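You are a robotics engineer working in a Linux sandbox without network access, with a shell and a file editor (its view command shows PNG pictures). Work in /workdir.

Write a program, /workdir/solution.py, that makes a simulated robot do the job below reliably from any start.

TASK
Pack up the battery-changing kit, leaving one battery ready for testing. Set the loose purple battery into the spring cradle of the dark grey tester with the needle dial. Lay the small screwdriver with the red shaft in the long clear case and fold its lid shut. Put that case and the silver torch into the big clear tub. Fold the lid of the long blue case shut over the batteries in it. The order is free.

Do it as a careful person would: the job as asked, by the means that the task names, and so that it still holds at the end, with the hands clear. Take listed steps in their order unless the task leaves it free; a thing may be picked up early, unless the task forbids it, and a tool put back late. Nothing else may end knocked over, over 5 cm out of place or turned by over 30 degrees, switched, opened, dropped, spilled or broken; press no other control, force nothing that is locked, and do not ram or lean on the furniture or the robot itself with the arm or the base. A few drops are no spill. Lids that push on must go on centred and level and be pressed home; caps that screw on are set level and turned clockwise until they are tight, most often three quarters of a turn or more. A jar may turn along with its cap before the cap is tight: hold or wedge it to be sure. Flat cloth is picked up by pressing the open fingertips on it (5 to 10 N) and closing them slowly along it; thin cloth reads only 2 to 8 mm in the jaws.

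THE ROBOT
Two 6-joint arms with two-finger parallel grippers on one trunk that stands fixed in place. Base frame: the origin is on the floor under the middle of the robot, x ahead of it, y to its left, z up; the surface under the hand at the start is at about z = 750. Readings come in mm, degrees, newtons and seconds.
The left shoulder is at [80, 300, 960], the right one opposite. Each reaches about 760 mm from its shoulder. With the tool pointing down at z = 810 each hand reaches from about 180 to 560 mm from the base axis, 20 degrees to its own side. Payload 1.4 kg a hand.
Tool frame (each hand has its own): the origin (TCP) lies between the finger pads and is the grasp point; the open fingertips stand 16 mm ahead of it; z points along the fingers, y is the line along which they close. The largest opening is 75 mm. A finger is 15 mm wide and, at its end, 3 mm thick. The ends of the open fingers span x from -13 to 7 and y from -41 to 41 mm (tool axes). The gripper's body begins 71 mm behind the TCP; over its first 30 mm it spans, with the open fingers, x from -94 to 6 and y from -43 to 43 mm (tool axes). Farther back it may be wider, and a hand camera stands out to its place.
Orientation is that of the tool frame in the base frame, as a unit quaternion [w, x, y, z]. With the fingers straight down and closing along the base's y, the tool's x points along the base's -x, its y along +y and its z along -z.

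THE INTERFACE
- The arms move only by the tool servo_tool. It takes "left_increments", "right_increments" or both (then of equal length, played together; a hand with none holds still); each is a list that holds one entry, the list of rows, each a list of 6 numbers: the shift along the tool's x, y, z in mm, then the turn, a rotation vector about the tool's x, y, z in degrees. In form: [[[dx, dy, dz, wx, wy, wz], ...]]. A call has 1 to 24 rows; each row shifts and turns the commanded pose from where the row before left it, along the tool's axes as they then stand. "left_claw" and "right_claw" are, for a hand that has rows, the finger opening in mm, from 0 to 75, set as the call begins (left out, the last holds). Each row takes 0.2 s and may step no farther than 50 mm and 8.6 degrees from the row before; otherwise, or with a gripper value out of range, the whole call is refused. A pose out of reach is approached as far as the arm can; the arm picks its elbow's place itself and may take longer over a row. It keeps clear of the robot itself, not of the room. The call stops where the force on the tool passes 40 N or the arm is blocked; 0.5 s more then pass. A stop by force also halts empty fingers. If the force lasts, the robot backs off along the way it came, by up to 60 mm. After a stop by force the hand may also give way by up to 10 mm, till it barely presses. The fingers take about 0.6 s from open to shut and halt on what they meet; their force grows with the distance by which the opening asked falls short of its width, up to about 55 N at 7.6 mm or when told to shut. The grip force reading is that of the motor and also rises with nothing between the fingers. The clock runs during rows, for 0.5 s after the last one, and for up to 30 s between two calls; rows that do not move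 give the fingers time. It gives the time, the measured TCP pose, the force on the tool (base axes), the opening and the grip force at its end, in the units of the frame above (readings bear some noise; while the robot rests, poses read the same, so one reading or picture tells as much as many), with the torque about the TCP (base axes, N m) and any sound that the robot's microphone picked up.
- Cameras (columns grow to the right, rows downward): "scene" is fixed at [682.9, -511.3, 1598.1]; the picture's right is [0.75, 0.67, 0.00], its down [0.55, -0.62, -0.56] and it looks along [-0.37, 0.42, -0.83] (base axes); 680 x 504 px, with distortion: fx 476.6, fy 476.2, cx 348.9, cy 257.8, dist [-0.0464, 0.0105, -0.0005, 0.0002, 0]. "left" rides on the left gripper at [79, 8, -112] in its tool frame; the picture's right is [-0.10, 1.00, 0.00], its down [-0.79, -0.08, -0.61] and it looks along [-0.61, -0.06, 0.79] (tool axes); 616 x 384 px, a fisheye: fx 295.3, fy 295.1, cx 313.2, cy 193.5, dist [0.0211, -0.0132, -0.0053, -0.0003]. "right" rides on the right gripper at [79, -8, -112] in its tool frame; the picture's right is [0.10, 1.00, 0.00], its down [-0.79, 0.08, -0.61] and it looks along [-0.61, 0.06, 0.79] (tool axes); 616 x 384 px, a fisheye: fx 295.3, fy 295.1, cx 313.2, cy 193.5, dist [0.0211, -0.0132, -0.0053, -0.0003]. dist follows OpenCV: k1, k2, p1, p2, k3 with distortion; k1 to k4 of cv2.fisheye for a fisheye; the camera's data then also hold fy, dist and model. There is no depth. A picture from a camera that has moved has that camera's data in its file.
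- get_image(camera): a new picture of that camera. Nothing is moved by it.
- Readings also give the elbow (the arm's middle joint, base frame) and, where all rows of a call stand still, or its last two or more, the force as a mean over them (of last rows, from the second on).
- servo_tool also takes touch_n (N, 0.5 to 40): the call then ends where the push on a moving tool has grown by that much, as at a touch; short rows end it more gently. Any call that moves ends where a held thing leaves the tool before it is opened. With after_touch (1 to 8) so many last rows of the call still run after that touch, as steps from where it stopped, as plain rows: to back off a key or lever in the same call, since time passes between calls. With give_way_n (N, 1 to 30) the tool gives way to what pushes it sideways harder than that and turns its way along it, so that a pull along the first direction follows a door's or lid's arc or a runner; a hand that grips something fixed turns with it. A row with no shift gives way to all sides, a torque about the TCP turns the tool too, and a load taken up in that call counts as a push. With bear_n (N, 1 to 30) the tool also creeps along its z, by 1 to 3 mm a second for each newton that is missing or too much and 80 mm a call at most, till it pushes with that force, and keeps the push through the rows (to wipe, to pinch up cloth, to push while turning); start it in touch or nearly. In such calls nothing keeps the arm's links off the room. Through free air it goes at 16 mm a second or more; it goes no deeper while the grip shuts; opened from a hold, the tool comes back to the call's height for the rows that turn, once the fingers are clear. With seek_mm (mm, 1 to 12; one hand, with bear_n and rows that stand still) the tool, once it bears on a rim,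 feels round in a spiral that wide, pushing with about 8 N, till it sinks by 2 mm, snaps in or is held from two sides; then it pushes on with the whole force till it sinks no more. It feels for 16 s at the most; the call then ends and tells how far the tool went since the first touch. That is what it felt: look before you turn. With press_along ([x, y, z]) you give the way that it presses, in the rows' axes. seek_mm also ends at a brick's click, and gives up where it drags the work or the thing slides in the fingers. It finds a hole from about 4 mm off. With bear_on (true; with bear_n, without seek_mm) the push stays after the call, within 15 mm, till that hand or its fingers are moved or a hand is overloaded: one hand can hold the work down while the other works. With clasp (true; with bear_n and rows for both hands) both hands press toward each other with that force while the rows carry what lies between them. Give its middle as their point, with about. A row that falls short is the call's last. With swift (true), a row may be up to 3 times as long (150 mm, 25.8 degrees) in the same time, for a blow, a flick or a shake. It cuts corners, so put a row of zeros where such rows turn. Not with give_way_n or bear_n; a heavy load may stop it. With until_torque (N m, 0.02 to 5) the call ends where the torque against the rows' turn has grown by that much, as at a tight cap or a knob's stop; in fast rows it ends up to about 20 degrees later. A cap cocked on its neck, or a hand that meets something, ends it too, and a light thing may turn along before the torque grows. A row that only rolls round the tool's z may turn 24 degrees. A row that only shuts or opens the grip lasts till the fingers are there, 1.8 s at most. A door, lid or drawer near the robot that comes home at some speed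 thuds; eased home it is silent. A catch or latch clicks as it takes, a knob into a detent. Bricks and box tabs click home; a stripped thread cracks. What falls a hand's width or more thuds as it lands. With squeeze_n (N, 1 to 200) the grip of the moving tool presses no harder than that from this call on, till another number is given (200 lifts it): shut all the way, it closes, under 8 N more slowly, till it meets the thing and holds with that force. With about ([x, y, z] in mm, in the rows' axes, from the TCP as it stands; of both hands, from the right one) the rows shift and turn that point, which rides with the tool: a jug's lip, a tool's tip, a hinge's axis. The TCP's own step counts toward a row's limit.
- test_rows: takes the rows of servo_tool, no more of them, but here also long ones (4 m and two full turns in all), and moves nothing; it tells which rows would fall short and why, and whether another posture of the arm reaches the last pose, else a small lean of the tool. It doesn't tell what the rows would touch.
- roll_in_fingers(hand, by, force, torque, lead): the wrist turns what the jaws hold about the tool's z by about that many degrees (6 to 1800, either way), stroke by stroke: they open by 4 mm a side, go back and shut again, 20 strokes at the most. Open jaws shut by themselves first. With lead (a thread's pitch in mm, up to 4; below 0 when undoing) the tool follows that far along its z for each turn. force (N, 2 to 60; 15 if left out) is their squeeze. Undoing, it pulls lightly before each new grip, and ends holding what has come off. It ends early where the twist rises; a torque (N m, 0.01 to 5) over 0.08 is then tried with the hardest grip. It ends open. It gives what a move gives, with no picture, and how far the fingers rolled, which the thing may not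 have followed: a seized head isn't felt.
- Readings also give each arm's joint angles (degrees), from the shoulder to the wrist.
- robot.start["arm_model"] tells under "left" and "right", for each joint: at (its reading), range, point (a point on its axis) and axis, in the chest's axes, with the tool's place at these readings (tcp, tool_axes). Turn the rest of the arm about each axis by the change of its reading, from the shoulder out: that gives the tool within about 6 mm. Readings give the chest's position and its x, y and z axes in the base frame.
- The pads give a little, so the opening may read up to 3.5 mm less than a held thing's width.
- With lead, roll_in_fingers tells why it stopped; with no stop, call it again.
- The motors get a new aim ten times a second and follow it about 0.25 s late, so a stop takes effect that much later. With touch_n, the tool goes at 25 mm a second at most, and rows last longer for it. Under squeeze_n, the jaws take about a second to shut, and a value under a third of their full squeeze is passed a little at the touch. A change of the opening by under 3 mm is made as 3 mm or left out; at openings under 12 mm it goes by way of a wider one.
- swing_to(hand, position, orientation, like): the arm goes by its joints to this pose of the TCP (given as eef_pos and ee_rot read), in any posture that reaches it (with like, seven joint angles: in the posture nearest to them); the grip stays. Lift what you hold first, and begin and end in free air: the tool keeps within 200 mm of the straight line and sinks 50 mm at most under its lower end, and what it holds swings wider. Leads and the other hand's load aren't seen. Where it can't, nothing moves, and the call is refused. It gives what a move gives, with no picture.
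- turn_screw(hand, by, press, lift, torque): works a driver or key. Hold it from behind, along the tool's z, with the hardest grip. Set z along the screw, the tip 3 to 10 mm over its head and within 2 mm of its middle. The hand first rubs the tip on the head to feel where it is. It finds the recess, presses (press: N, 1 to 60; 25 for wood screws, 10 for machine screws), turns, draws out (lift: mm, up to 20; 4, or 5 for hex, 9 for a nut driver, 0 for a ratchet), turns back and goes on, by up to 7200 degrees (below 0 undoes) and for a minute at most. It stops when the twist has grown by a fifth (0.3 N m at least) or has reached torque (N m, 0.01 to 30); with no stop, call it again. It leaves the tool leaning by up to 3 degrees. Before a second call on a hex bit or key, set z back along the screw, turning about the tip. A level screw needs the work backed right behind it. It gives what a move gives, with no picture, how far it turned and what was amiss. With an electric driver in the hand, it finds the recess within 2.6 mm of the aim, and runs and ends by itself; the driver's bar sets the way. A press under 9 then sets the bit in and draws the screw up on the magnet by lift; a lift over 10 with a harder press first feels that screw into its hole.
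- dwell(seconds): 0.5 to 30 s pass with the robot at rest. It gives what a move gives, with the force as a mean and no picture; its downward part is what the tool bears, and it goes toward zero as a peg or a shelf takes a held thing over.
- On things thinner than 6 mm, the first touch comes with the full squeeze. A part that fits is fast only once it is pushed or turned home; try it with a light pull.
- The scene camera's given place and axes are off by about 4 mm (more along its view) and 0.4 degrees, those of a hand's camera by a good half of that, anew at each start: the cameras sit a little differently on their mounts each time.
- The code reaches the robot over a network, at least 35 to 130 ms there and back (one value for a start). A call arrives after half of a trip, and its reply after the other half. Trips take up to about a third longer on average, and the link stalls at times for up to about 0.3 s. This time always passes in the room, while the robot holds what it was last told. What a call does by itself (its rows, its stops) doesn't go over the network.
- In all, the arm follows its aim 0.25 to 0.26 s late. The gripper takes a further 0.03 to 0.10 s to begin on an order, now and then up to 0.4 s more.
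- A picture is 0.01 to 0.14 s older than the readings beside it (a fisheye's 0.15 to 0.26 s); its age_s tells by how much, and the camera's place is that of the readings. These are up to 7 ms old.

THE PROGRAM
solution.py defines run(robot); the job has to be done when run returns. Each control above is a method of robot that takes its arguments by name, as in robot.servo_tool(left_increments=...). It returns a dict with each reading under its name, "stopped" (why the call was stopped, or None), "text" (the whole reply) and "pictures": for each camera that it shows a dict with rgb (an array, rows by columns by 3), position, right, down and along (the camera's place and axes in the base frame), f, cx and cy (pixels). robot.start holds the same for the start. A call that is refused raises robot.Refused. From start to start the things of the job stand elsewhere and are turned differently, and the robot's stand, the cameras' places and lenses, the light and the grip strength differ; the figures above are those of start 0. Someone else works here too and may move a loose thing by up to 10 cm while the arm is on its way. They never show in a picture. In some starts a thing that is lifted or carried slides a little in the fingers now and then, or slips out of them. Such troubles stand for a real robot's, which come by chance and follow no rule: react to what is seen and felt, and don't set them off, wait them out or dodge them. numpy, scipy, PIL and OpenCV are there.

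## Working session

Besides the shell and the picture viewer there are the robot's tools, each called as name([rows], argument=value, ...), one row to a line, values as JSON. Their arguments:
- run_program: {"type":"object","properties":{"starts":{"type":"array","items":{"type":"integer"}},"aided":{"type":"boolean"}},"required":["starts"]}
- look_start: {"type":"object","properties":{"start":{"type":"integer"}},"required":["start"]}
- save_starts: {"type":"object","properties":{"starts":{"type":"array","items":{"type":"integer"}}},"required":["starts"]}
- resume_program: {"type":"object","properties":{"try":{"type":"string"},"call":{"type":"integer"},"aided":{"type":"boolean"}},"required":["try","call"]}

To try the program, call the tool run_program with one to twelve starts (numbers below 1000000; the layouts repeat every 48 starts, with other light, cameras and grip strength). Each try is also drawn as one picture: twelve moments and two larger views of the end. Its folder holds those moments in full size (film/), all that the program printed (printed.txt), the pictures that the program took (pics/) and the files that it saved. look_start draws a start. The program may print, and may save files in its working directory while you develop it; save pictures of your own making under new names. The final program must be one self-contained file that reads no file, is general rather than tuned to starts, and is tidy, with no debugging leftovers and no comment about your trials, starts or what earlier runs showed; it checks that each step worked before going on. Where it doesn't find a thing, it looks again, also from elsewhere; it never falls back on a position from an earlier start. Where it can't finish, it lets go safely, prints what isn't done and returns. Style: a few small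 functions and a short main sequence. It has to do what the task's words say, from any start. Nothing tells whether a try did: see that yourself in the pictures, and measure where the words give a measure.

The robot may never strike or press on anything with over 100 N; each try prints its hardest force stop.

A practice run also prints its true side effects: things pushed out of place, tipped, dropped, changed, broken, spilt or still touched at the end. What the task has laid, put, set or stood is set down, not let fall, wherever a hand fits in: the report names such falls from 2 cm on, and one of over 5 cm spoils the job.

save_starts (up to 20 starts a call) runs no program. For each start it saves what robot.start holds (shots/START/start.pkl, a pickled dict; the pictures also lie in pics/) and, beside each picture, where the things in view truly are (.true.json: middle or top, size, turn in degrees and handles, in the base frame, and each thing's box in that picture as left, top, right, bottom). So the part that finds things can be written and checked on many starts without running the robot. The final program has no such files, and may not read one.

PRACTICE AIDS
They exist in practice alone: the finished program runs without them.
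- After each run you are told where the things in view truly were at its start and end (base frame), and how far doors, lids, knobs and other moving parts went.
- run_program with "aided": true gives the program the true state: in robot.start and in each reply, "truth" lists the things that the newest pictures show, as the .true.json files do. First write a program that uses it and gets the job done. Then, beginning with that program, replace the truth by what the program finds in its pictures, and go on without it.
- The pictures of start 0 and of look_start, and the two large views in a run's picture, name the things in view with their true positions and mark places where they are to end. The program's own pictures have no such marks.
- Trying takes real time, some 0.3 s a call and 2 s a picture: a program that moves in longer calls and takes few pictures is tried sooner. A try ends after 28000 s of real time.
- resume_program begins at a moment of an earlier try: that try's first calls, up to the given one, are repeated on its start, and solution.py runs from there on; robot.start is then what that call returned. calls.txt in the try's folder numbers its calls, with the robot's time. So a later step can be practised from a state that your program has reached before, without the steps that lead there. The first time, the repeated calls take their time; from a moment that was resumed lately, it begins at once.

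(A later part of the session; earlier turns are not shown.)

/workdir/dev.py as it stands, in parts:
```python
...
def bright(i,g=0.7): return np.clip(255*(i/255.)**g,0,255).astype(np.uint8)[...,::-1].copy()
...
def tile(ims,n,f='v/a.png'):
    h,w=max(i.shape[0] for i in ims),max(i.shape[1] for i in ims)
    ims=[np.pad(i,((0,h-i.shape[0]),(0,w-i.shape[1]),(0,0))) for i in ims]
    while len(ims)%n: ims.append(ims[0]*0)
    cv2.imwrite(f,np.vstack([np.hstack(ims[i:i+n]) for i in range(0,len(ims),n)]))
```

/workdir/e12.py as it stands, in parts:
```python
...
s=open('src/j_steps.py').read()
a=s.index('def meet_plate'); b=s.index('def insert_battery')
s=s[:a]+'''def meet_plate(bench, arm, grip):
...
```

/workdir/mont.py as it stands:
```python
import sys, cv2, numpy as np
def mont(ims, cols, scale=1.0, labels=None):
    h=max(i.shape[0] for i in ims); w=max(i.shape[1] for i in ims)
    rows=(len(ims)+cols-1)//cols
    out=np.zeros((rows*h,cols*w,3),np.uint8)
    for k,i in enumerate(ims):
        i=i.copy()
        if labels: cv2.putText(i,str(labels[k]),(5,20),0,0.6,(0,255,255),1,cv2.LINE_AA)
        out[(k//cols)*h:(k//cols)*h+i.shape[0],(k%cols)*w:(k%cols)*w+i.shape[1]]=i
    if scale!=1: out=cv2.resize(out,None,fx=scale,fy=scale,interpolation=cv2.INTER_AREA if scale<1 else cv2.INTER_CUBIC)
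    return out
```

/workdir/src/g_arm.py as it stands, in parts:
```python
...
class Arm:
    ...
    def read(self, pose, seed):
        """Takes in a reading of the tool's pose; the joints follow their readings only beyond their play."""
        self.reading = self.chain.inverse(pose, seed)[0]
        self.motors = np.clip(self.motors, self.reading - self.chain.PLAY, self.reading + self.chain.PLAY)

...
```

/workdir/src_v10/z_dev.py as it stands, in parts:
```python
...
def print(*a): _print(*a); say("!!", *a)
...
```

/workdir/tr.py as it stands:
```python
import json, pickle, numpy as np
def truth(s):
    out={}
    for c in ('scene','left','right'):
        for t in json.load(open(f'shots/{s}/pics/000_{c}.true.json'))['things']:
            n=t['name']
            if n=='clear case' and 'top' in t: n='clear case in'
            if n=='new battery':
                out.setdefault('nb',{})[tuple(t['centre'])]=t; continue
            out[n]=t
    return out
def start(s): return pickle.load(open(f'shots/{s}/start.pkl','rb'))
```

run_program(starts=[167,168,169,170,171,172,173,174,175,176,177,178], aided=false)

```text
start 167: the program ran to its end; ended at 378 s after 264 calls; force stops 0; side effects: none; picture: runs/057_start167/film.png
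truly, at the start (base frame, mm): doubtful battery middle [658.0, 276.0, 757.0], turned -110.0 degrees; tester cradle top [627.0, 147.0, 760.0], turned -90.0 degrees; small screwdriver middle [318.0, 162.0, 757.0], turned -75.0 degrees; clear case top [463.0, 194.0, 754.0], turned -47.0 degrees; clear case lid middle [494.0, 223.0, 804.0], turned to 95.0 degrees (shut 0.0, open 95.0); clear case middle [463.0, 194.0, 759.0], turned -47.0 degrees; clear plastic tub middle [503.0, -70.0, 808.0], turned -90.0 degrees; torch middle [315.0, -89.0, 772.0], turned -89.0 degrees; blue case lid middle [506.0, -340.0, 808.0], turned to 90.0 degrees (shut 0.0, open 95.0); new battery middle [443.0, -274.0, 761.0], turned -88.0 degrees; new battery middle [459.0, -276.0, 761.0], turned -91.0 degrees; new battery middle [476.0, -282.0, 761.0], turned 94.0 degrees; blue case middle [463.0, -340.0, 760.0], turned -90.0 degrees; tester cradle spring middle [627.0, 172.0, 767.0], slid to -0.0 (shut 0.0, open 6.0); test button middle [651.0, 150.0, 773.0], slid to -0.0 (shut 0.0, open 3.0); battery tester middle [663.0, 150.0, 764.0], turned -90.0 degrees
truly, at the end (base frame, mm): doubtful battery middle [625.0, 140.0, 767.0], turned -89.0 degrees; tester cradle top [624.0, 140.0, 760.0], turned -88.0 degrees; small screwdriver middle [481.0, -4.0, 769.0], turned 90.0 degrees; clear case top [504.0, 29.0, 765.0], turned 91.0 degrees; clear case lid middle [503.0, 29.0, 785.0], turned to -0.0 degrees (shut 0.0, open 95.0); clear case middle [504.0, 29.0, 770.0], turned 91.0 degrees; clear plastic tub middle [488.0, 29.0, 808.0], turned -90.0 degrees; torch middle [431.0, 30.0, 775.0], turned -87.0 degrees; blue case lid middle [462.0, -340.0, 775.0], turned to -0.0 degrees (shut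 0.0, open 95.0); blue case middle [463.0, -340.0, 760.0], turned -90.0 degrees; new battery middle [443.0, -274.0, 761.0], turned -88.0 degrees
truly, parts that move: clear case lid turns from 0 (shut) to 95 (open) degrees: 95 at the start, -0 to 95 on the way, -0 at the end; blue case lid turns from 0 (shut) to 95 (open) degrees: 90 at the start, -0 to 90 on the way, -0 at the end; tester cradle spring slides from 0 (shut) to 6 (open) mm: -0 at the start, -0 to 3.6 on the way, 2.8 at the end; test button slides from 0 (shut) to 3 (open) mm: -0 at the start, -0 to -0 on the way, -0 at the end; reverse button slides from 0 (shut) to 2 (open) mm: -0 at the start, -0 to -0 on the way, -0 at the end; forward button slides from 0 (shut) to 2 (open) mm: -0 at the start, -0 to -0 on the way, -0 at the end; tester needle turns from -50 (shut) to 50 (open) degrees: -50 at the start, -50 to -50 on the way, -50 at the end; pink case lid turns from 0 (shut) to 95 (open) degrees: -0 at the start, -0 to -0 on the way, -0 at the end
stow_case: the tub has been moved

start 168: the program ran to its end; ended at 315 s after 236 calls; force stops 0; side effects: none; picture: runs/057_start168/film.png
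truly, at the start (base frame, mm): doubtful battery middle [617.0, 230.0, 757.0], turned -114.0 degrees; tester cradle top [604.0, 42.0, 760.0], turned -90.0 degrees; small screwdriver middle [274.0, -5.0, 757.0], turned 82.0 degrees; clear case top [381.0, 101.0, 754.0], turned -88.0 degrees; clear case lid middle [424.0, 102.0, 804.0], turned to 95.0 degrees (shut 0.0, open 95.0); clear case middle [381.0, 101.0, 759.0], turned -88.0 degrees; clear plastic tub middle [511.0, -165.0, 808.0], turned -2.0 degrees; torch middle [282.0, -275.0, 772.0], turned -76.0 degrees; blue case lid middle [483.0, -445.0, 808.0], turned to 90.0 degrees (shut 0.0, open 95.0); new battery middle [420.0, -379.0, 761.0], turned -88.0 degrees; new battery middle [436.0, -381.0, 761.0], turned -91.0 degrees; new battery middle [453.0, -387.0, 761.0], turned 94.0 degrees; blue case middle [440.0, -445.0, 760.0], turned -90.0 degrees; notebook middle [630.0, -480.0, 756.0], turned -6.0 degrees; tester cradle spring middle [604.0, 67.0, 767.0], slid to -0.0 (shut 0.0, open 6.0); test button middle [628.0, 45.0, 773.0], slid to -0.0 (shut 0.0, open 3.0)
truly, at the end (base frame, mm): doubtful battery middle [605.0, 38.0, 767.0], turned -90.0 degrees; tester cradle top [606.0, 38.0, 760.0], turned -89.0 degrees; small screwdriver middle [500.0, -165.0, 765.0], turned -95.0 degrees; clear case top [522.0, -165.0, 758.0], turned 87.0 degrees; clear case lid middle [523.0, -165.0, 778.0], turned to -0.0 degrees (shut 0.0, open 95.0); clear case middle [522.0, -165.0, 763.0], turned 87.0 degrees; clear plastic tub middle [511.0, -165.0, 808.0], turned -2.0 degrees; torch middle [444.0, -162.0, 776.0], turned -93.0 degrees; blue case lid middle [439.0, -445.0, 775.0], turned to -0.0 degrees (shut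 0.0, open 95.0); blue case middle [440.0, -445.0, 760.0], turned -90.0 degrees; new battery middle [420.0, -379.0, 761.0], turned -88.0 degrees; new battery middle [436.0, -381.0, 761.0], turned -91.0 degrees; new battery middle [453.0, -387.0, 761.0], turned 94.0 degrees; yellow duster middle [523.0, -742.0, 751.0], its own corners [[413.0, -649.0, 751.0], [428.0, -846.0, 752.0], [626.0, -831.0, 752.0], [611.0, -635.0, 752.0]], 100% lying open
truly, parts that move: clear case lid turns from 0 (shut) to 95 (open) degrees: 95 at the start, -0 to 95.2 on the way, -0 at the end; blue case lid turns from 0 (shut) to 95 (open) degrees: 90 at the start, -0 to 90 on the way, -0 at the end; tester cradle spring slides from 0 (shut) to 6 (open) mm: -0 at the start, -0 to 3.6 on the way, 2.8 at the end; test button slides from 0 (shut) to 3 (open) mm: -0 at the start, -0 to -0 on the way, -0 at the end; reverse button slides from 0 (shut) to 2 (open) mm: -0 at the start, -0 to -0 on the way, -0 at the end; forward button slides from 0 (shut) to 2 (open) mm: -0 at the start, -0 to -0 on the way, -0 at the end; tester needle turns from -50 (shut) to 50 (open) degrees: -50 at the start, -50 to -50 on the way, -50 at the end; pink case lid turns from 0 (shut) to 95 (open) degrees: -0 at the start, -0 to -0 on the way, -0 at the end

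start 169: the program ran to its end; ended at 357 s after 263 calls; force stops 0; side effects: none; picture: runs/057_start169/film.png
truly, at the start (base frame, mm): doubtful battery middle [626.0, 275.0, 757.0], turned -116.0 degrees; tester cradle top [604.0, 43.0, 760.0], turned -90.0 degrees; small screwdriver middle [373.0, 131.0, 757.0], turned -179.0 degrees; clear case top [443.0, 49.0, 754.0], turned 164.0 degrees; clear case lid middle [431.0, 8.0, 804.0], turned to 95.0 degrees (shut 0.0, open 95.0); clear case middle [443.0, 49.0, 759.0], turned 164.0 degrees; clear plastic tub middle [480.0, -174.0, 808.0], turned -90.0 degrees; torch middle [290.0, -234.0, 772.0], turned -90.0 degrees; blue case lid middle [483.0, -444.0, 808.0], turned to 90.0 degrees (shut 0.0, open 95.0); new battery middle [420.0, -378.0, 761.0], turned -88.0 degrees; new battery middle [436.0, -380.0, 761.0], turned -91.0 degrees; new battery middle [453.0, -386.0, 761.0], turned 94.0 degrees; blue case middle [440.0, -444.0, 760.0], turned -90.0 degrees; remote control middle [612.0, 540.0, 763.0], turned -86.0 degrees; notebook middle [630.0, -530.0, 756.0], turned -6.0 degrees; reverse button middle [646.0, 534.0, 777.0], slid to -0.0 (shut 0.0, open 2.0)
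truly, at the end (base frame, mm): doubtful battery middle [604.0, 33.0, 767.0], turned -89.0 degrees; tester cradle top [603.0, 33.0, 760.0], turned -88.0 degrees; small screwdriver middle [491.0, -168.0, 765.0], turned 0.0 degrees; clear case lid middle [480.0, -163.0, 778.0], turned to -0.0 degrees (shut 0.0, open 95.0); clear case middle [480.0, -162.0, 763.0], turned 0.0 degrees; clear plastic tub middle [480.0, -174.0, 808.0], turned -90.0 degrees; torch middle [480.0, -229.0, 775.0], turned 2.0 degrees; blue case lid middle [439.0, -444.0, 775.0], turned to -0.0 degrees (shut 0.0, open 95.0); blue case middle [440.0, -444.0, 760.0], turned -90.0 degrees; new battery middle [420.0, -378.0, 761.0], turned -88.0 degrees; new battery middle [436.0, -380.0, 761.0], turned -91.0 degrees; new battery middle [453.0, -386.0, 761.0], turned 94.0 degrees; yellow duster middle [523.0, -792.0, 751.0], its own corners [[413.0, -699.0, 751.0], [428.0, -896.0, 752.0], [626.0, -881.0, 752.0], [611.0, -685.0, 752.0]], 100% lying open
truly, parts that move: clear case lid turns from 0 (shut) to 95 (open) degrees: 95 at the start, -0 to 95 on the way, -0 at the end; blue case lid turns from 0 (shut) to 95 (open) degrees: 90 at the start, -0 to 90 on the way, -0 at the end; reverse button slides from 0 (shut) to 2 (open) mm: -0 at the start, -0 to -0 on the way, -0 at the end; test button slides from 0 (shut) to 3 (open) mm: -0 at the start, -0 to -0 on the way, -0 at the end; forward button slides from 0 (shut) to 2 (open) mm: -0 at the start, -0 to -0 on the way, -0 at the end; pink case lid turns from 0 (shut) to 95 (open) degrees: -0 at the start, -0 to -0 on the way, -0 at the end; tester cradle spring slides from 0 (shut) to 6 (open) mm: -0 at the start, -0 to 3.6 on the way,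 2.8 at the end; tester needle turns from -50 (shut) to 50 (open) degrees: -50 at the start, -50 to -50 on the way, -50 at the end

start 170: the program ran to its end; ended at 376 s after 278 calls; force stops 0; side effects: none; picture: runs/057_start170/film.png
truly, at the start (base frame, mm): doubtful battery middle [669.0, 305.0, 757.0], turned 122.0 degrees; tester cradle top [604.0, 137.0, 760.0], turned -90.0 degrees; small screwdriver middle [280.0, 218.0, 757.0], turned 76.0 degrees; clear case top [457.0, 224.0, 754.0], turned -59.0 degrees; clear case lid middle [494.0, 246.0, 804.0], turned to 95.0 degrees (shut 0.0, open 95.0); clear case middle [457.0, 224.0, 759.0], turned -59.0 degrees; clear plastic tub middle [511.0, -94.0, 808.0], turned 91.0 degrees; torch middle [267.0, -232.0, 772.0], turned 100.0 degrees; blue case lid middle [483.0, -350.0, 808.0], turned to 90.0 degrees (shut 0.0, open 95.0); new battery middle [420.0, -284.0, 761.0], turned -88.0 degrees; new battery middle [436.0, -286.0, 761.0], turned -91.0 degrees; new battery middle [453.0, -292.0, 761.0], turned 94.0 degrees; blue case middle [440.0, -350.0, 760.0], turned -90.0 degrees; test button middle [628.0, 140.0, 773.0], slid to -0.0 (shut 0.0, open 3.0); battery tester middle [640.0, 140.0, 764.0], turned -90.0 degrees; notebook middle [630.0, -480.0, 756.0], turned -6.0 degrees
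truly, at the end (base frame, mm): doubtful battery middle [601.0, 131.0, 767.0], turned -89.0 degrees; tester cradle top [601.0, 131.0, 760.0], turned -89.0 degrees; small screwdriver middle [511.0, -104.0, 765.0], turned 1.0 degrees; clear case top [511.0, -81.0, 759.0], turned 1.0 degrees; clear case lid middle [511.0, -82.0, 779.0], turned to -0.0 degrees (shut 0.0, open 95.0); clear case middle [511.0, -81.0, 764.0], turned 1.0 degrees; clear plastic tub middle [511.0, -94.0, 808.0], turned 91.0 degrees; torch middle [509.0, -160.0, 776.0], turned -1.0 degrees; blue case lid middle [439.0, -350.0, 775.0], turned to -0.0 degrees (shut 0.0, open 95.0); blue case middle [440.0, -350.0, 760.0], turned -90.0 degrees; yellow duster middle [523.0, -742.0, 751.0], its own corners [[413.0, -649.0, 751.0], [428.0, -846.0, 752.0], [626.0, -831.0, 752.0], [611.0, -635.0, 752.0]], 100% lying open; new battery middle [420.0, -284.0, 761.0], turned -88.0 degrees; new battery middle [436.0, -286.0, 761.0], turned -91.0 degrees; new battery middle [453.0, -292.0, 761.0], turned 94.0 degrees
truly, parts that move: clear case lid turns from 0 (shut) to 95 (open) degrees: 95 at the start, -0 to 95 on the way, -0 at the end; blue case lid turns from 0 (shut) to 95 (open) degrees: 90 at the start, -0 to 90 on the way, -0 at the end; test button slides from 0 (shut) to 3 (open) mm: -0 at the start, -0 to -0 on the way, -0 at the end; reverse button slides from 0 (shut) to 2 (open) mm: -0 at the start, -0 to -0 on the way, -0 at the end; forward button slides from 0 (shut) to 2 (open) mm: -0 at the start, -0 to -0 on the way, -0 at the end; tester cradle spring slides from 0 (shut) to 6 (open) mm: -0 at the start, -0 to 3.6 on the way, 2.8 at the end; tester needle turns from -50 (shut)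 to 50 (open) degrees: -50 at the start, -50 to -50 on the way, -50 at the end; pink case lid turns from 0 (shut) to 95 (open) degrees: -0 at the start, -0 to -0 on the way, -0 at the end
stow_case: the clear case is not where it was

start 171: the program ran to its end; ended at 314 s after 237 calls; force stops 0; side effects: none; picture: runs/057_start171/film.png
truly, at the start (base frame, mm): doubtful battery middle [514.0, 227.0, 757.0], turned 97.0 degrees; tester cradle top [554.0, 31.0, 760.0], turned -90.0 degrees; small screwdriver middle [213.0, -31.0, 757.0], turned 108.0 degrees; clear case top [394.0, 105.0, 754.0], turned 172.0 degrees; clear case lid middle [388.0, 62.0, 804.0], turned to 95.0 degrees (shut 0.0, open 95.0); clear case middle [394.0, 105.0, 759.0], turned 172.0 degrees; clear plastic tub middle [438.0, -181.0, 808.0], turned -80.0 degrees; torch middle [232.0, -309.0, 772.0], turned 83.0 degrees; blue case lid middle [433.0, -456.0, 808.0], turned to 90.0 degrees (shut 0.0, open 95.0); new battery middle [386.0, -392.0, 761.0], turned -91.0 degrees; new battery middle [370.0, -390.0, 761.0], turned -88.0 degrees; new battery middle [403.0, -398.0, 761.0], turned 94.0 degrees; blue case middle [390.0, -456.0, 760.0], turned -90.0 degrees; notebook middle [580.0, -480.0, 756.0], turned -6.0 degrees; tester cradle spring middle [554.0, 56.0, 767.0], slid to -0.0 (shut 0.0, open 6.0); plush bee middle [667.0, 467.0, 778.0]
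truly, at the end (base frame, mm): doubtful battery middle [553.0, 22.0, 767.0], turned -89.0 degrees; tester cradle top [554.0, 22.0, 760.0], turned -88.0 degrees; small screwdriver middle [433.0, -164.0, 765.0], turned -170.0 degrees; clear case top [435.0, -171.0, 758.0], turned -169.0 degrees; clear case lid middle [435.0, -171.0, 778.0], turned to -0.0 degrees (shut 0.0, open 95.0); clear case middle [435.0, -171.0, 763.0], turned -169.0 degrees; clear plastic tub middle [438.0, -181.0, 808.0], turned -80.0 degrees; torch middle [445.0, -246.0, 776.0], turned 10.0 degrees; blue case lid middle [389.0, -456.0, 775.0], turned to -0.0 degrees (shut 0.0, open 95.0); blue case middle [390.0, -456.0, 760.0], turned -90.0 degrees; new battery middle [370.0, -390.0, 761.0], turned -88.0 degrees; new battery middle [386.0, -392.0, 761.0], turned -91.0 degrees; new battery middle [403.0, -398.0, 761.0], turned 94.0 degrees; yellow duster middle [473.0, -742.0, 751.0], its own corners [[363.0, -649.0, 751.0], [378.0, -846.0, 752.0], [576.0, -831.0, 752.0], [561.0, -635.0, 752.0]], 100% lying open; remote control middle [562.0, 590.0, 763.0], turned -86.0 degrees; notebook middle [580.0, -480.0, 756.0], turned -6.0 degrees
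truly, parts that move: clear case lid turns from 0 (shut) to 95 (open) degrees: 95 at the start, -0 to 95.3 on the way, -0 at the end; blue case lid turns from 0 (shut) to 95 (open) degrees: 90 at the start, -0 to 90 on the way, -0 at the end; tester cradle spring slides from 0 (shut) to 6 (open) mm: -0 at the start, -0 to 3.5 on the way, 2.8 at the end; test button slides from 0 (shut) to 3 (open) mm: -0 at the start, -0 to -0 on the way, -0 at the end; reverse button slides from 0 (shut) to 2 (open) mm: -0 at the start, -0 to -0 on the way, -0 at the end; forward button slides from 0 (shut) to 2 (open) mm: -0 at the start, -0 to -0 on the way, -0 at the end; tester needle turns from -50 (shut) to 50 (open) degrees: -50 at the start, -50 to -50 on the way, -50 at the end; pink case lid turns from 0 (shut) to 95 (open) degrees: -0 at the start, -0 to -0 on the way, -0 at the end

start 172: the program ran to its end; ended at 319 s after 219 calls; force stops 0; side effects: none; picture: runs/057_start172/film.png
truly, at the start (base frame, mm): doubtful battery middle [571.0, 310.0, 757.0], turned 11.0 degrees; tester cradle top [604.0, 110.0, 760.0], turned -90.0 degrees; small screwdriver middle [267.0, 92.0, 757.0], turned 104.0 degrees; clear case top [436.0, 246.0, 754.0], turned 132.0 degrees; clear case lid middle [404.0, 217.0, 804.0], turned to 95.0 degrees (shut 0.0, open 95.0); clear case middle [436.0, 246.0, 759.0], turned 132.0 degrees; clear plastic tub middle [496.0, -107.0, 808.0], turned -173.0 degrees; torch middle [283.0, -100.0, 772.0], turned 102.0 degrees; blue case lid middle [483.0, -377.0, 808.0], turned to 90.0 degrees (shut 0.0, open 95.0); new battery middle [420.0, -311.0, 761.0], turned -88.0 degrees; new battery middle [436.0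, -313.0, 761.0], turned -91.0 degrees; new battery middle [453.0, -319.0, 761.0], turned 94.0 degrees; blue case middle [440.0, -377.0, 760.0], turned -90.0 degrees; notebook middle [630.0, -480.0, 756.0], turned -6.0 degrees; remote control middle [612.0, 590.0, 763.0], turned -86.0 degrees; plastic pot plant middle [614.0, 684.0, 823.0], turned -90.0 degrees
truly, at the end (base frame, mm): doubtful battery middle [604.0, 101.0, 767.0], turned -90.0 degrees; tester cradle top [603.0, 101.0, 760.0], turned -89.0 degrees; small screwdriver middle [576.0, -99.0, 765.0], turned 96.0 degrees; clear case top [599.0, -104.0, 759.0], turned 97.0 degrees; clear case lid middle [600.0, -104.0, 779.0], turned to -0.0 degrees (shut 0.0, open 95.0); clear case middle [599.0, -104.0, 764.0], turned 97.0 degrees; clear plastic tub middle [587.0, -105.0, 808.0], turned -174.0 degrees; torch middle [523.0, -97.0, 776.0], turned -88.0 degrees; blue case lid middle [439.0, -377.0, 775.0], turned to -0.0 degrees (shut 0.0, open 95.0); blue case middle [440.0, -377.0, 760.0], turned -90.0 degrees; new battery middle [420.0, -311.0, 761.0], turned -88.0 degrees; yellow duster middle [523.0, -742.0, 751.0], its own corners [[413.0, -649.0, 751.0], [428.0, -846.0, 752.0], [626.0, -831.0, 752.0], [611.0, -635.0, 752.0]], 100% lying open; new battery middle [436.0, -313.0, 761.0], turned -91.0 degrees; new battery middle [453.0, -319.0, 761.0], turned 94.0 degrees
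truly, parts that move: clear case lid turns from 0 (shut) to 95 (open) degrees: 95 at the start, -0 to 95 on the way, -0 at the end; blue case lid turns from 0 (shut) to 95 (open) degrees: 90 at the start, -0 to 90 on the way, -0 at the end; reverse button slides from 0 (shut) to 2 (open) mm: -0 at the start, -0 to -0 on the way, -0 at the end; test button slides from 0 (shut) to 3 (open) mm: -0 at the start, -0 to -0 on the way, -0 at the end; forward button slides from 0 (shut) to 2 (open) mm: -0 at the start, -0 to -0 on the way, -0 at the end; tester cradle spring slides from 0 (shut) to 6 (open) mm: -0 at the start, -0 to 3.5 on the way, 2.8 at the end; tester needle turns from -50 (shut) to 50 (open) degrees: -50 at the start, -50 to -50 on the way, -50 at the end; pink case lid turns from 0 (shut) to 95 (open) degrees: -0 at the start, -0 to -0 on the way, -0 at the end

start 173: the program ran to its end; ended at 320 s after 225 calls; force stops 0; side effects: none; picture: runs/057_start173/film.png
truly, at the start (base frame, mm): doubtful battery middle [623.0, 347.0, 757.0], turned -129.0 degrees; tester cradle top [554.0, 253.0, 760.0], turned -90.0 degrees; small screwdriver middle [216.0, 244.0, 757.0], turned 108.0 degrees; clear case top [409.0, 267.0, 754.0], turned -3.0 degrees; clear case lid middle [411.0, 310.0, 804.0], turned to 95.0 degrees (shut 0.0, open 95.0); clear case middle [409.0, 267.0, 759.0], turned -3.0 degrees; clear plastic tub middle [424.0, 26.0, 808.0], turned 90.0 degrees; torch middle [240.0, -24.0, 772.0], turned -90.0 degrees; blue case lid middle [433.0, -234.0, 808.0], turned to 90.0 degrees (shut 0.0, open 95.0); blue case middle [390.0, -234.0, 760.0], turned -90.0 degrees; new battery middle [403.0, -176.0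, 761.0], turned 94.0 degrees; new battery middle [386.0, -170.0, 761.0], turned -91.0 degrees; new battery middle [370.0, -168.0, 761.0], turned -88.0 degrees; notebook middle [580.0, -480.0, 756.0], turned -6.0 degrees; plastic pot plant middle [564.0, 684.0, 823.0], turned -90.0 degrees; remote control middle [562.0, 590.0, 763.0], turned -86.0 degrees
truly, at the end (base frame, mm): doubtful battery middle [552.0, 239.0, 767.0], turned -88.0 degrees; tester cradle top [552.0, 239.0, 760.0], turned -88.0 degrees; small screwdriver middle [421.0, 8.0, 765.0], turned 179.0 degrees; clear case top [424.0, 14.0, 758.0], turned -1.0 degrees; clear case lid middle [424.0, 14.0, 778.0], turned to -0.0 degrees (shut 0.0, open 95.0); clear case middle [424.0, 14.0, 763.0], turned -1.0 degrees; clear plastic tub middle [424.0, 26.0, 808.0], turned 90.0 degrees; torch middle [420.0, 89.0, 776.0], turned -2.0 degrees; blue case lid middle [389.0, -234.0, 775.0], turned to -0.0 degrees (shut 0.0, open 95.0); yellow duster middle [473.0, -742.0, 751.0], its own corners [[363.0, -649.0, 751.0], [378.0, -846.0, 752.0], [576.0, -831.0, 752.0], [561.0, -635.0, 752.0]], 100% lying open; plastic pot plant middle [564.0, 684.0, 823.0], turned -90.0 degrees; remote control middle [562.0, 590.0, 763.0], turned -86.0 degrees; forward button middle [595.0, 601.0, 777.0], slid to -0.0 (shut 0.0, open 2.0); reverse button middle [596.0, 584.0, 777.0], slid to -0.0 (shut 0.0, open 2.0); notebook middle [580.0, -480.0, 756.0], turned -6.0 degrees
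truly, parts that move: clear case lid turns from 0 (shut) to 95 (open) degrees: 95 at the start, -0 to 95 on the way, -0 at the end; blue case lid turns from 0 (shut) to 95 (open) degrees: 90 at the start, -0 to 90 on the way, -0 at the end; tester cradle spring slides from 0 (shut) to 6 (open) mm: -0 at the start, -0 to 3.5 on the way, 2.8 at the end; test button slides from 0 (shut) to 3 (open) mm: -0 at the start, -0 to -0 on the way, -0 at the end; reverse button slides from 0 (shut) to 2 (open) mm: -0 at the start, -0 to -0 on the way, -0 at the end; forward button slides from 0 (shut) to 2 (open) mm: -0 at the start, -0 to -0 on the way, -0 at the end; tester needle turns from -50 (shut) to 50 (open) degrees: -50 at the start, -50 to -50 on the way, -50 at the end

start 174: the program ran to its end; ended at 363 s after 268 calls; force stops 0; side effects: none; picture: runs/057_start174/film.png
truly, at the start (base frame, mm): doubtful battery middle [618.0, 239.0, 757.0], turned -132.0 degrees; tester cradle top [604.0, 118.0, 760.0], turned -90.0 degrees; small screwdriver middle [284.0, 218.0, 757.0], turned -108.0 degrees; clear case top [480.0, 221.0, 754.0], turned 68.0 degrees; clear case lid middle [440.0, 237.0, 804.0], turned to 95.0 degrees (shut 0.0, open 95.0); clear case middle [480.0, 221.0, 759.0], turned 68.0 degrees; clear plastic tub middle [520.0, -93.0, 808.0], turned -3.0 degrees; torch middle [288.0, -215.0, 772.0], turned 126.0 degrees; blue case lid middle [483.0, -369.0, 808.0], turned to 90.0 degrees (shut 0.0, open 95.0); new battery middle [420.0, -303.0, 761.0], turned -88.0 degrees; new battery middle [436.0, -305.0, 761.0], turned -91.0 degrees; new battery middle [453.0, -311.0, 761.0], turned 94.0 degrees; blue case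 middle [440.0, -369.0, 760.0], turned -90.0 degrees; tester cradle spring middle [604.0, 143.0, 767.0], slid to -0.0 (shut 0.0, open 6.0); test button middle [628.0, 121.0, 773.0], slid to -0.0 (shut 0.0, open 3.0); battery tester middle [640.0, 121.0, 764.0], turned -90.0 degrees
truly, at the end (base frame, mm): doubtful battery middle [604.0, 111.0, 767.0], turned -89.0 degrees; tester cradle top [604.0, 111.0, 760.0], turned -89.0 degrees; small screwdriver middle [538.0, -97.0, 765.0], turned -94.0 degrees; clear case top [532.0, -94.0, 758.0], turned 86.0 degrees; clear case lid middle [532.0, -94.0, 778.0], turned to -0.0 degrees (shut 0.0, open 95.0); clear case middle [532.0, -94.0, 763.0], turned 86.0 degrees; clear plastic tub middle [520.0, -93.0, 808.0], turned -3.0 degrees; torch middle [454.0, -93.0, 776.0], turned 86.0 degrees; blue case lid middle [439.0, -369.0, 775.0], turned to -0.0 degrees (shut 0.0, open 95.0); blue case middle [439.0, -369.0, 760.0], turned -90.0 degrees; new battery middle [420.0, -303.0, 761.0], turned -88.0 degrees; new battery middle [436.0, -305.0, 761.0], turned -91.0 degrees; new battery middle [453.0, -311.0, 761.0], turned 94.0 degrees; yellow duster middle [523.0, -792.0, 751.0], its own corners [[413.0, -699.0, 751.0], [428.0, -896.0, 752.0], [626.0, -881.0, 752.0], [611.0, -685.0, 752.0]], 100% lying open
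truly, parts that move: clear case lid turns from 0 (shut) to 95 (open) degrees: 95 at the start, -0 to 95 on the way, -0 at the end; blue case lid turns from 0 (shut) to 95 (open) degrees: 90 at the start, -0 to 90 on the way, -0 at the end; tester cradle spring slides from 0 (shut) to 6 (open) mm: -0 at the start, -0 to 3.6 on the way, 2.8 at the end; test button slides from 0 (shut) to 3 (open) mm: -0 at the start, -0 to -0 on the way, -0 at the end; reverse button slides from 0 (shut) to 2 (open) mm: -0 at the start, -0 to -0 on the way, -0 at the end; forward button slides from 0 (shut) to 2 (open) mm: -0 at the start, -0 to -0 on the way, -0 at the end; tester needle turns from -50 (shut) to 50 (open) degrees: -50 at the start, -50 to -50 on the way, -50 at the end; pink case lid turns from 0 (shut) to 95 (open) degrees: -0 at the start, -0 to -0 on the way, -0 at the end

start 175: the program ran to its end; ended at 374 s after 254 calls; force stops 0; side effects: none; picture: runs/057_start175/film.png
truly, at the start (base frame, mm): doubtful battery middle [634.0, 372.0, 757.0], turned -139.0 degrees; tester cradle top [604.0, 137.0, 760.0], turned -90.0 degrees; small screwdriver middle [275.0, 268.0, 757.0], turned 118.0 degrees; clear case top [479.0, 223.0, 754.0], turned -84.0 degrees; clear case lid middle [522.0, 228.0, 804.0], turned to 95.0 degrees (shut 0.0, open 95.0); clear case middle [479.0, 223.0, 759.0], turned -84.0 degrees; clear plastic tub middle [548.0, -81.0, 808.0], turned 83.0 degrees; torch middle [290.0, -140.0, 772.0], turned -90.0 degrees; blue case lid middle [483.0, -350.0, 808.0], turned to 90.0 degrees (shut 0.0, open 95.0); new battery middle [420.0, -284.0, 761.0], turned -88.0 degrees; new battery middle [436.0, -286.0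, 761.0], turned -91.0 degrees; new battery middle [453.0, -292.0, 761.0], turned 94.0 degrees; blue case middle [440.0, -350.0, 760.0], turned -90.0 degrees; notebook middle [630.0, -480.0, 756.0], turned -6.0 degrees; remote control middle [612.0, 590.0, 763.0], turned -86.0 degrees; plastic pot plant middle [614.0, 684.0, 823.0], turned -90.0 degrees
truly, at the end (base frame, mm): doubtful battery middle [605.0, 131.0, 767.0], turned -90.0 degrees; tester cradle top [604.0, 131.0, 760.0], turned -90.0 degrees; small screwdriver middle [537.0, -113.0, 769.0], turned -97.0 degrees; clear case top [565.0, -83.0, 765.0], turned 84.0 degrees; clear case lid middle [563.0, -82.0, 785.0], turned to -0.0 degrees (shut 0.0, open 95.0); clear case middle [564.0, -83.0, 771.0], turned 84.0 degrees; clear plastic tub middle [548.0, -81.0, 808.0], turned 83.0 degrees; torch middle [494.0, -85.0, 776.0], turned -96.0 degrees; blue case lid middle [439.0, -350.0, 775.0], turned to -0.0 degrees (shut 0.0, open 95.0); blue case middle [440.0, -350.0, 760.0], turned -90.0 degrees; yellow duster middle [523.0, -742.0, 751.0], its own corners [[413.0, -649.0, 751.0], [428.0, -846.0, 752.0], [626.0, -831.0, 752.0], [611.0, -635.0, 752.0]], 100% lying open; new battery middle [420.0, -284.0, 761.0], turned -88.0 degrees; new battery middle [436.0, -286.0, 761.0], turned -91.0 degrees; new battery middle [453.0, -292.0, 761.0], turned 94.0 degrees
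truly, parts that move: clear case lid turns from 0 (shut) to 95 (open) degrees: 95 at the start, -0 to 95.2 on the way, -0 at the end; blue case lid turns from 0 (shut) to 95 (open) degrees: 90 at the start, -0 to 90 on the way, -0 at the end; test button slides from 0 (shut) to 3 (open) mm: -0 at the start, -0 to -0 on the way, -0 at the end; tester cradle spring slides from 0 (shut) to 6 (open) mm: -0 at the start, -0 to 3.5 on the way, 2.8 at the end; reverse button slides from 0 (shut) to 2 (open) mm: -0 at the start, -0 to -0 on the way, -0 at the end; forward button slides from 0 (shut) to 2 (open) mm: -0 at the start, -0 to -0 on the way, -0 at the end; tester needle turns from -50 (shut) to 50 (open) degrees: -50 at the start, -50 to -50 on the way, -50 at the end; pink case lid turns from 0 (shut) to 95 (open) degrees: -0 at the start, -0 to -0 on the way, -0 at the end

start 176: the program ran to its end; ended at 351 s after 262 calls; force stops 0; side effects: none; picture: runs/057_start176/film.png
truly, at the start (base frame, mm): doubtful battery middle [403.0, 191.0, 757.0], turned -2.0 degrees; tester cradle top [554.0, 81.0, 760.0], turned -90.0 degrees; small screwdriver middle [229.0, 150.0, 757.0], turned -70.0 degrees; clear case top [389.0, 103.0, 754.0], turned 9.0 degrees; clear case lid middle [382.0, 146.0, 804.0], turned to 95.0 degrees (shut 0.0, open 95.0); clear case middle [389.0, 103.0, 759.0], turned 9.0 degrees; clear plastic tub middle [560.0, -130.0, 808.0], turned -82.0 degrees; torch middle [265.0, -218.0, 772.0], turned -2.0 degrees; blue case lid middle [433.0, -406.0, 808.0], turned to 90.0 degrees (shut 0.0, open 95.0); new battery middle [386.0, -342.0, 761.0], turned -91.0 degrees; new battery middle [370.0, -340.0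, 761.0], turned -88.0 degrees; new battery middle [403.0, -348.0, 761.0], turned 94.0 degrees; blue case middle [390.0, -406.0, 760.0], turned -90.0 degrees; notebook middle [580.0, -430.0, 756.0], turned -6.0 degrees; tester cradle spring middle [554.0, 106.0, 767.0], slid to -0.0 (shut 0.0, open 6.0); test button middle [578.0, 84.0, 773.0], slid to -0.0 (shut 0.0, open 3.0)
truly, at the end (base frame, mm): doubtful battery middle [548.0, 75.0, 767.0], turned -92.0 degrees; tester cradle top [550.0, 75.0, 760.0], turned -91.0 degrees; small screwdriver middle [575.0, -130.0, 771.0], turned -84.0 degrees; clear case top [574.0, -129.0, 764.0], turned 96.0 degrees; clear case lid middle [573.0, -129.0, 784.0], turned to -0.0 degrees (shut 0.0, open 95.0); clear case middle [573.0, -129.0, 769.0], turned 96.0 degrees; clear plastic tub middle [559.0, -130.0, 808.0], turned -82.0 degrees; torch middle [495.0, -136.0, 776.0], turned -83.0 degrees; blue case lid middle [389.0, -406.0, 775.0], turned to -0.0 degrees (shut 0.0, open 95.0); blue case middle [390.0, -406.0, 760.0], turned -90.0 degrees; yellow duster middle [473.0, -692.0, 751.0], its own corners [[363.0, -599.0, 751.0], [378.0, -796.0, 752.0], [576.0, -781.0, 752.0], [561.0, -585.0, 752.0]], 100% lying open; new battery middle [370.0, -340.0, 761.0], turned -88.0 degrees; new battery middle [386.0, -342.0, 761.0], turned -91.0 degrees; new battery middle [403.0, -348.0, 761.0], turned 94.0 degrees; remote control middle [562.0, 640.0, 763.0], turned -86.0 degrees; plastic pot plant middle [564.0, 734.0, 823.0], turned -90.0 degrees
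truly, parts that move: clear case lid turns from 0 (shut) to 95 (open) degrees: 95 at the start, -0 to 95.4 on the way, -0 at the end; blue case lid turns from 0 (shut) to 95 (open) degrees: 90 at the start, -0 to 90 on the way, -0 at the end; tester cradle spring slides from 0 (shut) to 6 (open) mm: -0 at the start, -0 to 3.5 on the way, 2.8 at the end; test button slides from 0 (shut) to 3 (open) mm: -0 at the start, -0 to -0 on the way, -0 at the end; reverse button slides from 0 (shut) to 2 (open) mm: -0 at the start, -0 to -0 on the way, -0 at the end; tester needle turns from -50 (shut) to 50 (open) degrees: -50 at the start, -50 to -50 on the way, -50 at the end; pink case lid turns from 0 (shut) to 95 (open) degrees: -0 at the start, -0 to -0 on the way, -0 at the end
stow_case: the clear case slipped out of the fingers

start 177: the program ran to its end; ended at 367 s after 275 calls; force stops 0; side effects: none; picture: runs/057_start177/film.png
truly, at the start (base frame, mm): doubtful battery middle [586.0, 215.0, 757.0], turned 107.0 degrees; tester cradle top [654.0, 83.0, 760.0], turned -90.0 degrees; small screwdriver middle [335.0, 206.0, 757.0], turned 80.0 degrees; clear case top [480.0, 108.0, 754.0], turned 10.0 degrees; clear case lid middle [472.0, 150.0, 804.0], turned to 95.0 degrees (shut 0.0, open 95.0); clear case middle [480.0, 108.0, 759.0], turned 10.0 degrees; clear plastic tub middle [537.0, -121.0, 808.0], turned 177.0 degrees; torch middle [332.0, -265.0, 772.0], turned -77.0 degrees; blue case lid middle [533.0, -404.0, 808.0], turned to 90.0 degrees (shut 0.0, open 95.0); new battery middle [470.0, -338.0, 761.0], turned -88.0 degrees; new battery middle [486.0, -340.0, 761.0], turned -91.0 degrees; new battery middle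 [503.0, -346.0, 761.0], turned 94.0 degrees; blue case middle [490.0, -404.0, 760.0], turned -90.0 degrees; tester cradle spring middle [654.0, 108.0, 767.0], slid to -0.0 (shut 0.0, open 6.0); notebook middle [680.0, -480.0, 756.0], turned -6.0 degrees; test button middle [678.0, 86.0, 773.0], slid to -0.0 (shut 0.0, open 3.0)
truly, at the end (base frame, mm): doubtful battery middle [658.0, 76.0, 767.0], turned -90.0 degrees; tester cradle top [657.0, 76.0, 760.0], turned -88.0 degrees; small screwdriver middle [524.0, -128.0, 765.0], turned 87.0 degrees; clear case top [548.0, -122.0, 758.0], turned 87.0 degrees; clear case lid middle [549.0, -122.0, 778.0], turned to -0.0 degrees (shut 0.0, open 95.0); clear case middle [548.0, -122.0, 763.0], turned 87.0 degrees; clear plastic tub middle [537.0, -121.0, 808.0], turned 177.0 degrees; torch middle [471.0, -129.0, 776.0], turned 87.0 degrees; blue case lid middle [489.0, -404.0, 775.0], turned to -0.0 degrees (shut 0.0, open 95.0); blue case middle [490.0, -404.0, 760.0], turned -90.0 degrees; new battery middle [470.0, -338.0, 761.0], turned -88.0 degrees; new battery middle [486.0, -340.0, 761.0], turned -91.0 degrees
truly, parts that move: clear case lid turns from 0 (shut) to 95 (open) degrees: 95 at the start, -0 to 95 on the way, -0 at the end; blue case lid turns from 0 (shut) to 95 (open) degrees: 90 at the start, -0 to 90 on the way, -0 at the end; tester cradle spring slides from 0 (shut) to 6 (open) mm: -0 at the start, -0 to 3.5 on the way, 2.9 at the end; test button slides from 0 (shut) to 3 (open) mm: -0 at the start, -0 to -0 on the way, -0 at the end; reverse button slides from 0 (shut) to 2 (open) mm: -0 at the start, -0 to -0 on the way, -0 at the end; forward button slides from 0 (shut) to 2 (open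) mm: -0 at the start, -0 to -0 on the way, -0 at the end; tester needle turns from -50 (shut) to 50 (open) degrees: -50 at the start, -50 to -50 on the way, -50 at the end; pink case lid turns from 0 (shut) to 95 (open) degrees: -0 at the start, -0 to -0 on the way, -0 at the end

start 178: the program ran to its end; ended at 532 s after 376 calls; force stops 0; side effects: none; picture: runs/057_start178/film.png
truly, at the start (base frame, mm): doubtful battery middle [586.0, 380.0, 757.0], turned 166.0 degrees; tester cradle top [604.0, 204.0, 760.0], turned -90.0 degrees; small screwdriver middle [294.0, 162.0, 757.0], turned -111.0 degrees; clear case top [477.0, 258.0, 754.0], turned 103.0 degrees; clear case lid middle [435.0, 249.0, 804.0], turned to 95.0 degrees (shut 0.0, open 95.0); clear case middle [477.0, 258.0, 759.0], turned 103.0 degrees; clear plastic tub middle [480.0, -13.0, 808.0], turned -90.0 degrees; torch middle [282.0, -41.0, 772.0], turned 93.0 degrees; blue case lid middle [483.0, -283.0, 808.0], turned to 90.0 degrees (shut 0.0, open 95.0); blue case middle [440.0, -283.0, 760.0], turned -90.0 degrees; new battery middle [420.0, -217.0, 761.0], turned -88.0 degrees; new battery middle [436.0, -219.0, 761.0], turned -91.0 degrees; new battery middle [453.0, -225.0, 761.0], turned 94.0 degrees; notebook middle [630.0, -430.0, 756.0], turned -6.0 degrees; remote control middle [612.0, 640.0, 763.0], turned -86.0 degrees; reverse button middle [646.0, 634.0, 777.0], slid to -0.0 (shut 0.0, open 2.0)
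truly, at the end (base frame, mm): doubtful battery middle [608.0, 192.0, 767.0], turned -85.0 degrees; tester cradle top [608.0, 192.0, 760.0], turned -85.0 degrees; small screwdriver middle [512.0, -18.0, 767.0], turned 180.0 degrees; clear case top [481.0, -43.0, 767.0], turned 0.0 degrees; clear case lid middle [481.0, -38.0, 787.0], turned to -0.0 degrees (shut 0.0, open 95.0); clear case middle [481.0, -42.0, 773.0], turned 0.0 degrees; clear plastic tub middle [481.0, -14.0, 808.0], turned -90.0 degrees; torch middle [478.0, 30.0, 772.0], turned -174.0 degrees; blue case lid middle [439.0, -283.0, 775.0], turned to -0.0 degrees (shut 0.0, open 95.0); yellow duster middle [523.0, -692.0, 751.0], its own corners [[413.0, -599.0, 751.0], [428.0, -796.0, 752.0], [626.0, -781.0, 752.0], [611.0, -585.0, 752.0]], 100% lying open
truly, parts that move: clear case lid turns from 0 (shut) to 95 (open) degrees: 95 at the start, -0 to 95 on the way, -0 at the end; blue case lid turns from 0 (shut) to 95 (open) degrees: 90 at the start, -0 to 90 on the way, -0 at the end; reverse button slides from 0 (shut) to 2 (open) mm: -0 at the start, -0 to -0 on the way, -0 at the end; tester cradle spring slides from 0 (shut) to 6 (open) mm: -0 at the start, -0 to 3.5 on the way, 2.8 at the end; test button slides from 0 (shut) to 3 (open) mm: -0 at the start, -0 to -0 on the way, -0 at the end; tester needle turns from -50 (shut) to 50 (open) degrees: -50 at the start, -50 to -50 on the way, -50 at the end; forward button slides from 0 (shut) to 2 (open) mm: -0 at the start, -0 to -0 on the way, -0 at the end; pink case lid turns from 0 (shut) to 95 (open) degrees: -0 at the start, -0 to -0 on the way, -0 at the end
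load_battery: the battery does not sit in the cradle
stow_case: the clear case slipped out of the fingers
stow_torch: the torch slipped out of the fingers
stow_torch: the torch slipped out of the fingers
```

View /workdir/runs/057_start178/film.png

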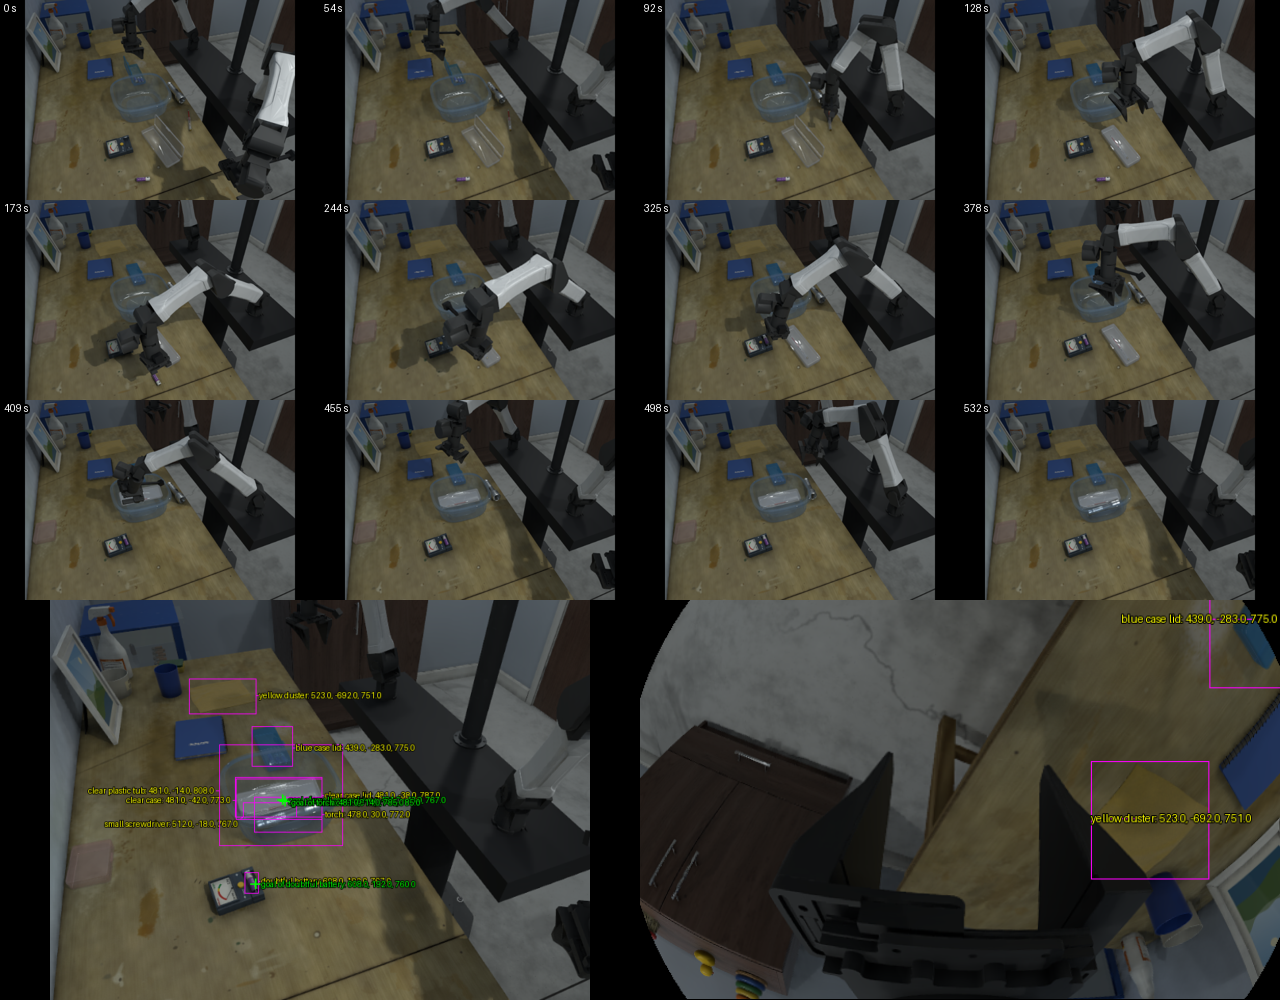

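```bash
cd /workdir; ls runs/057_start178/pics | grep png | sed 's/.png//' | tr '\n' ' '
```

```text
000_left 000_right 000_scene 001_right 004_right 007_right 009_right 012_right 014_right 017_left 020_left 023_left 026_left 028_left 031_left 033_scene 037_right 038_scene 049_right 050_scene 056_left 057_scene 060_left 061_scene 073_left 074_scene 076_left 077_scene 083_left 086_left 087_scene 098_left 099_scene 102_left 103_scene 106_left 107_scene 115_left 116_scene 124_left 129_left 130_scene 133_left 134_scene 144_left 145_scene 147_left 148_scene 155_left 162_left 164_left 169_left 171_left 174_left 175_scene 179_left 180_scene 186_left 188_left 193_left 194_scene 202_left 207_left 208_scene 212_left 213_scene 224_left 225_scene 227_left 228_scene 232_left 237_left 239_left 244_left 246_left 249_left 250_scene 254_left 255_scene 264_left 266_left 270_left 272_left 276_left 277_scene 280_left 281_scene 291_left 293_left 294_scene 297_left 298_scene 301_left 302_scene 311_left 312_scene 314_left 315_scene 324_left 331_right 332_scene 335_right 336_scene 347_right 349_right 350_scene 353_right 354_scene 357_right 358_scene 369_right 371_right 372_scene 377_left 378_scene 382_left 383_scene 392_left 393_scene 395_left 396_scene 401_left 
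```

```bash
cd /workdir && python3 - <<'EOF'
exec(open('dev.py').read())
r='runs/057_start178/'
ims=[bright(cv2.imread(r+'pics/%s.png'%n)[...,::-1]) for n in ('395_left','401_left')]
f=sorted(glob.glob(r+'film/*.png'))[-1]; a=cv2.imread(f); print(f,a.shape)
ims.append(cv2.resize(bright(a[130:260,240:440,::-1]),(616,400),interpolation=cv2.INTER_CUBIC))
ims.append(bright(cv2.imread(r+'pics/371_right.png')[...,::-1]))
tile(ims,2)
EOF
grep -h -o "torch>[0-9,.-]*/[0-9]*" runs/05[34]*/log.txt | awk -F'[>,/]' '$4<780{print $4"/"$6}' | sort | uniq -c
```

```text
runs/057_start178/film/11_532s.png (400, 640, 3)
      8 772/44
      3 772/45
      2 775/64
     19 776/44
      2 776/45
      1 776/63
      1 777/52
      2 778/45
      1 778/46
      1 778/47
      1 778/51
      2 778/52
      1 778/61
      1 778/62
      1 779/45
      1 779/46
      1 779/47
      2 779/52
      1 779/54
      1 779/58
```

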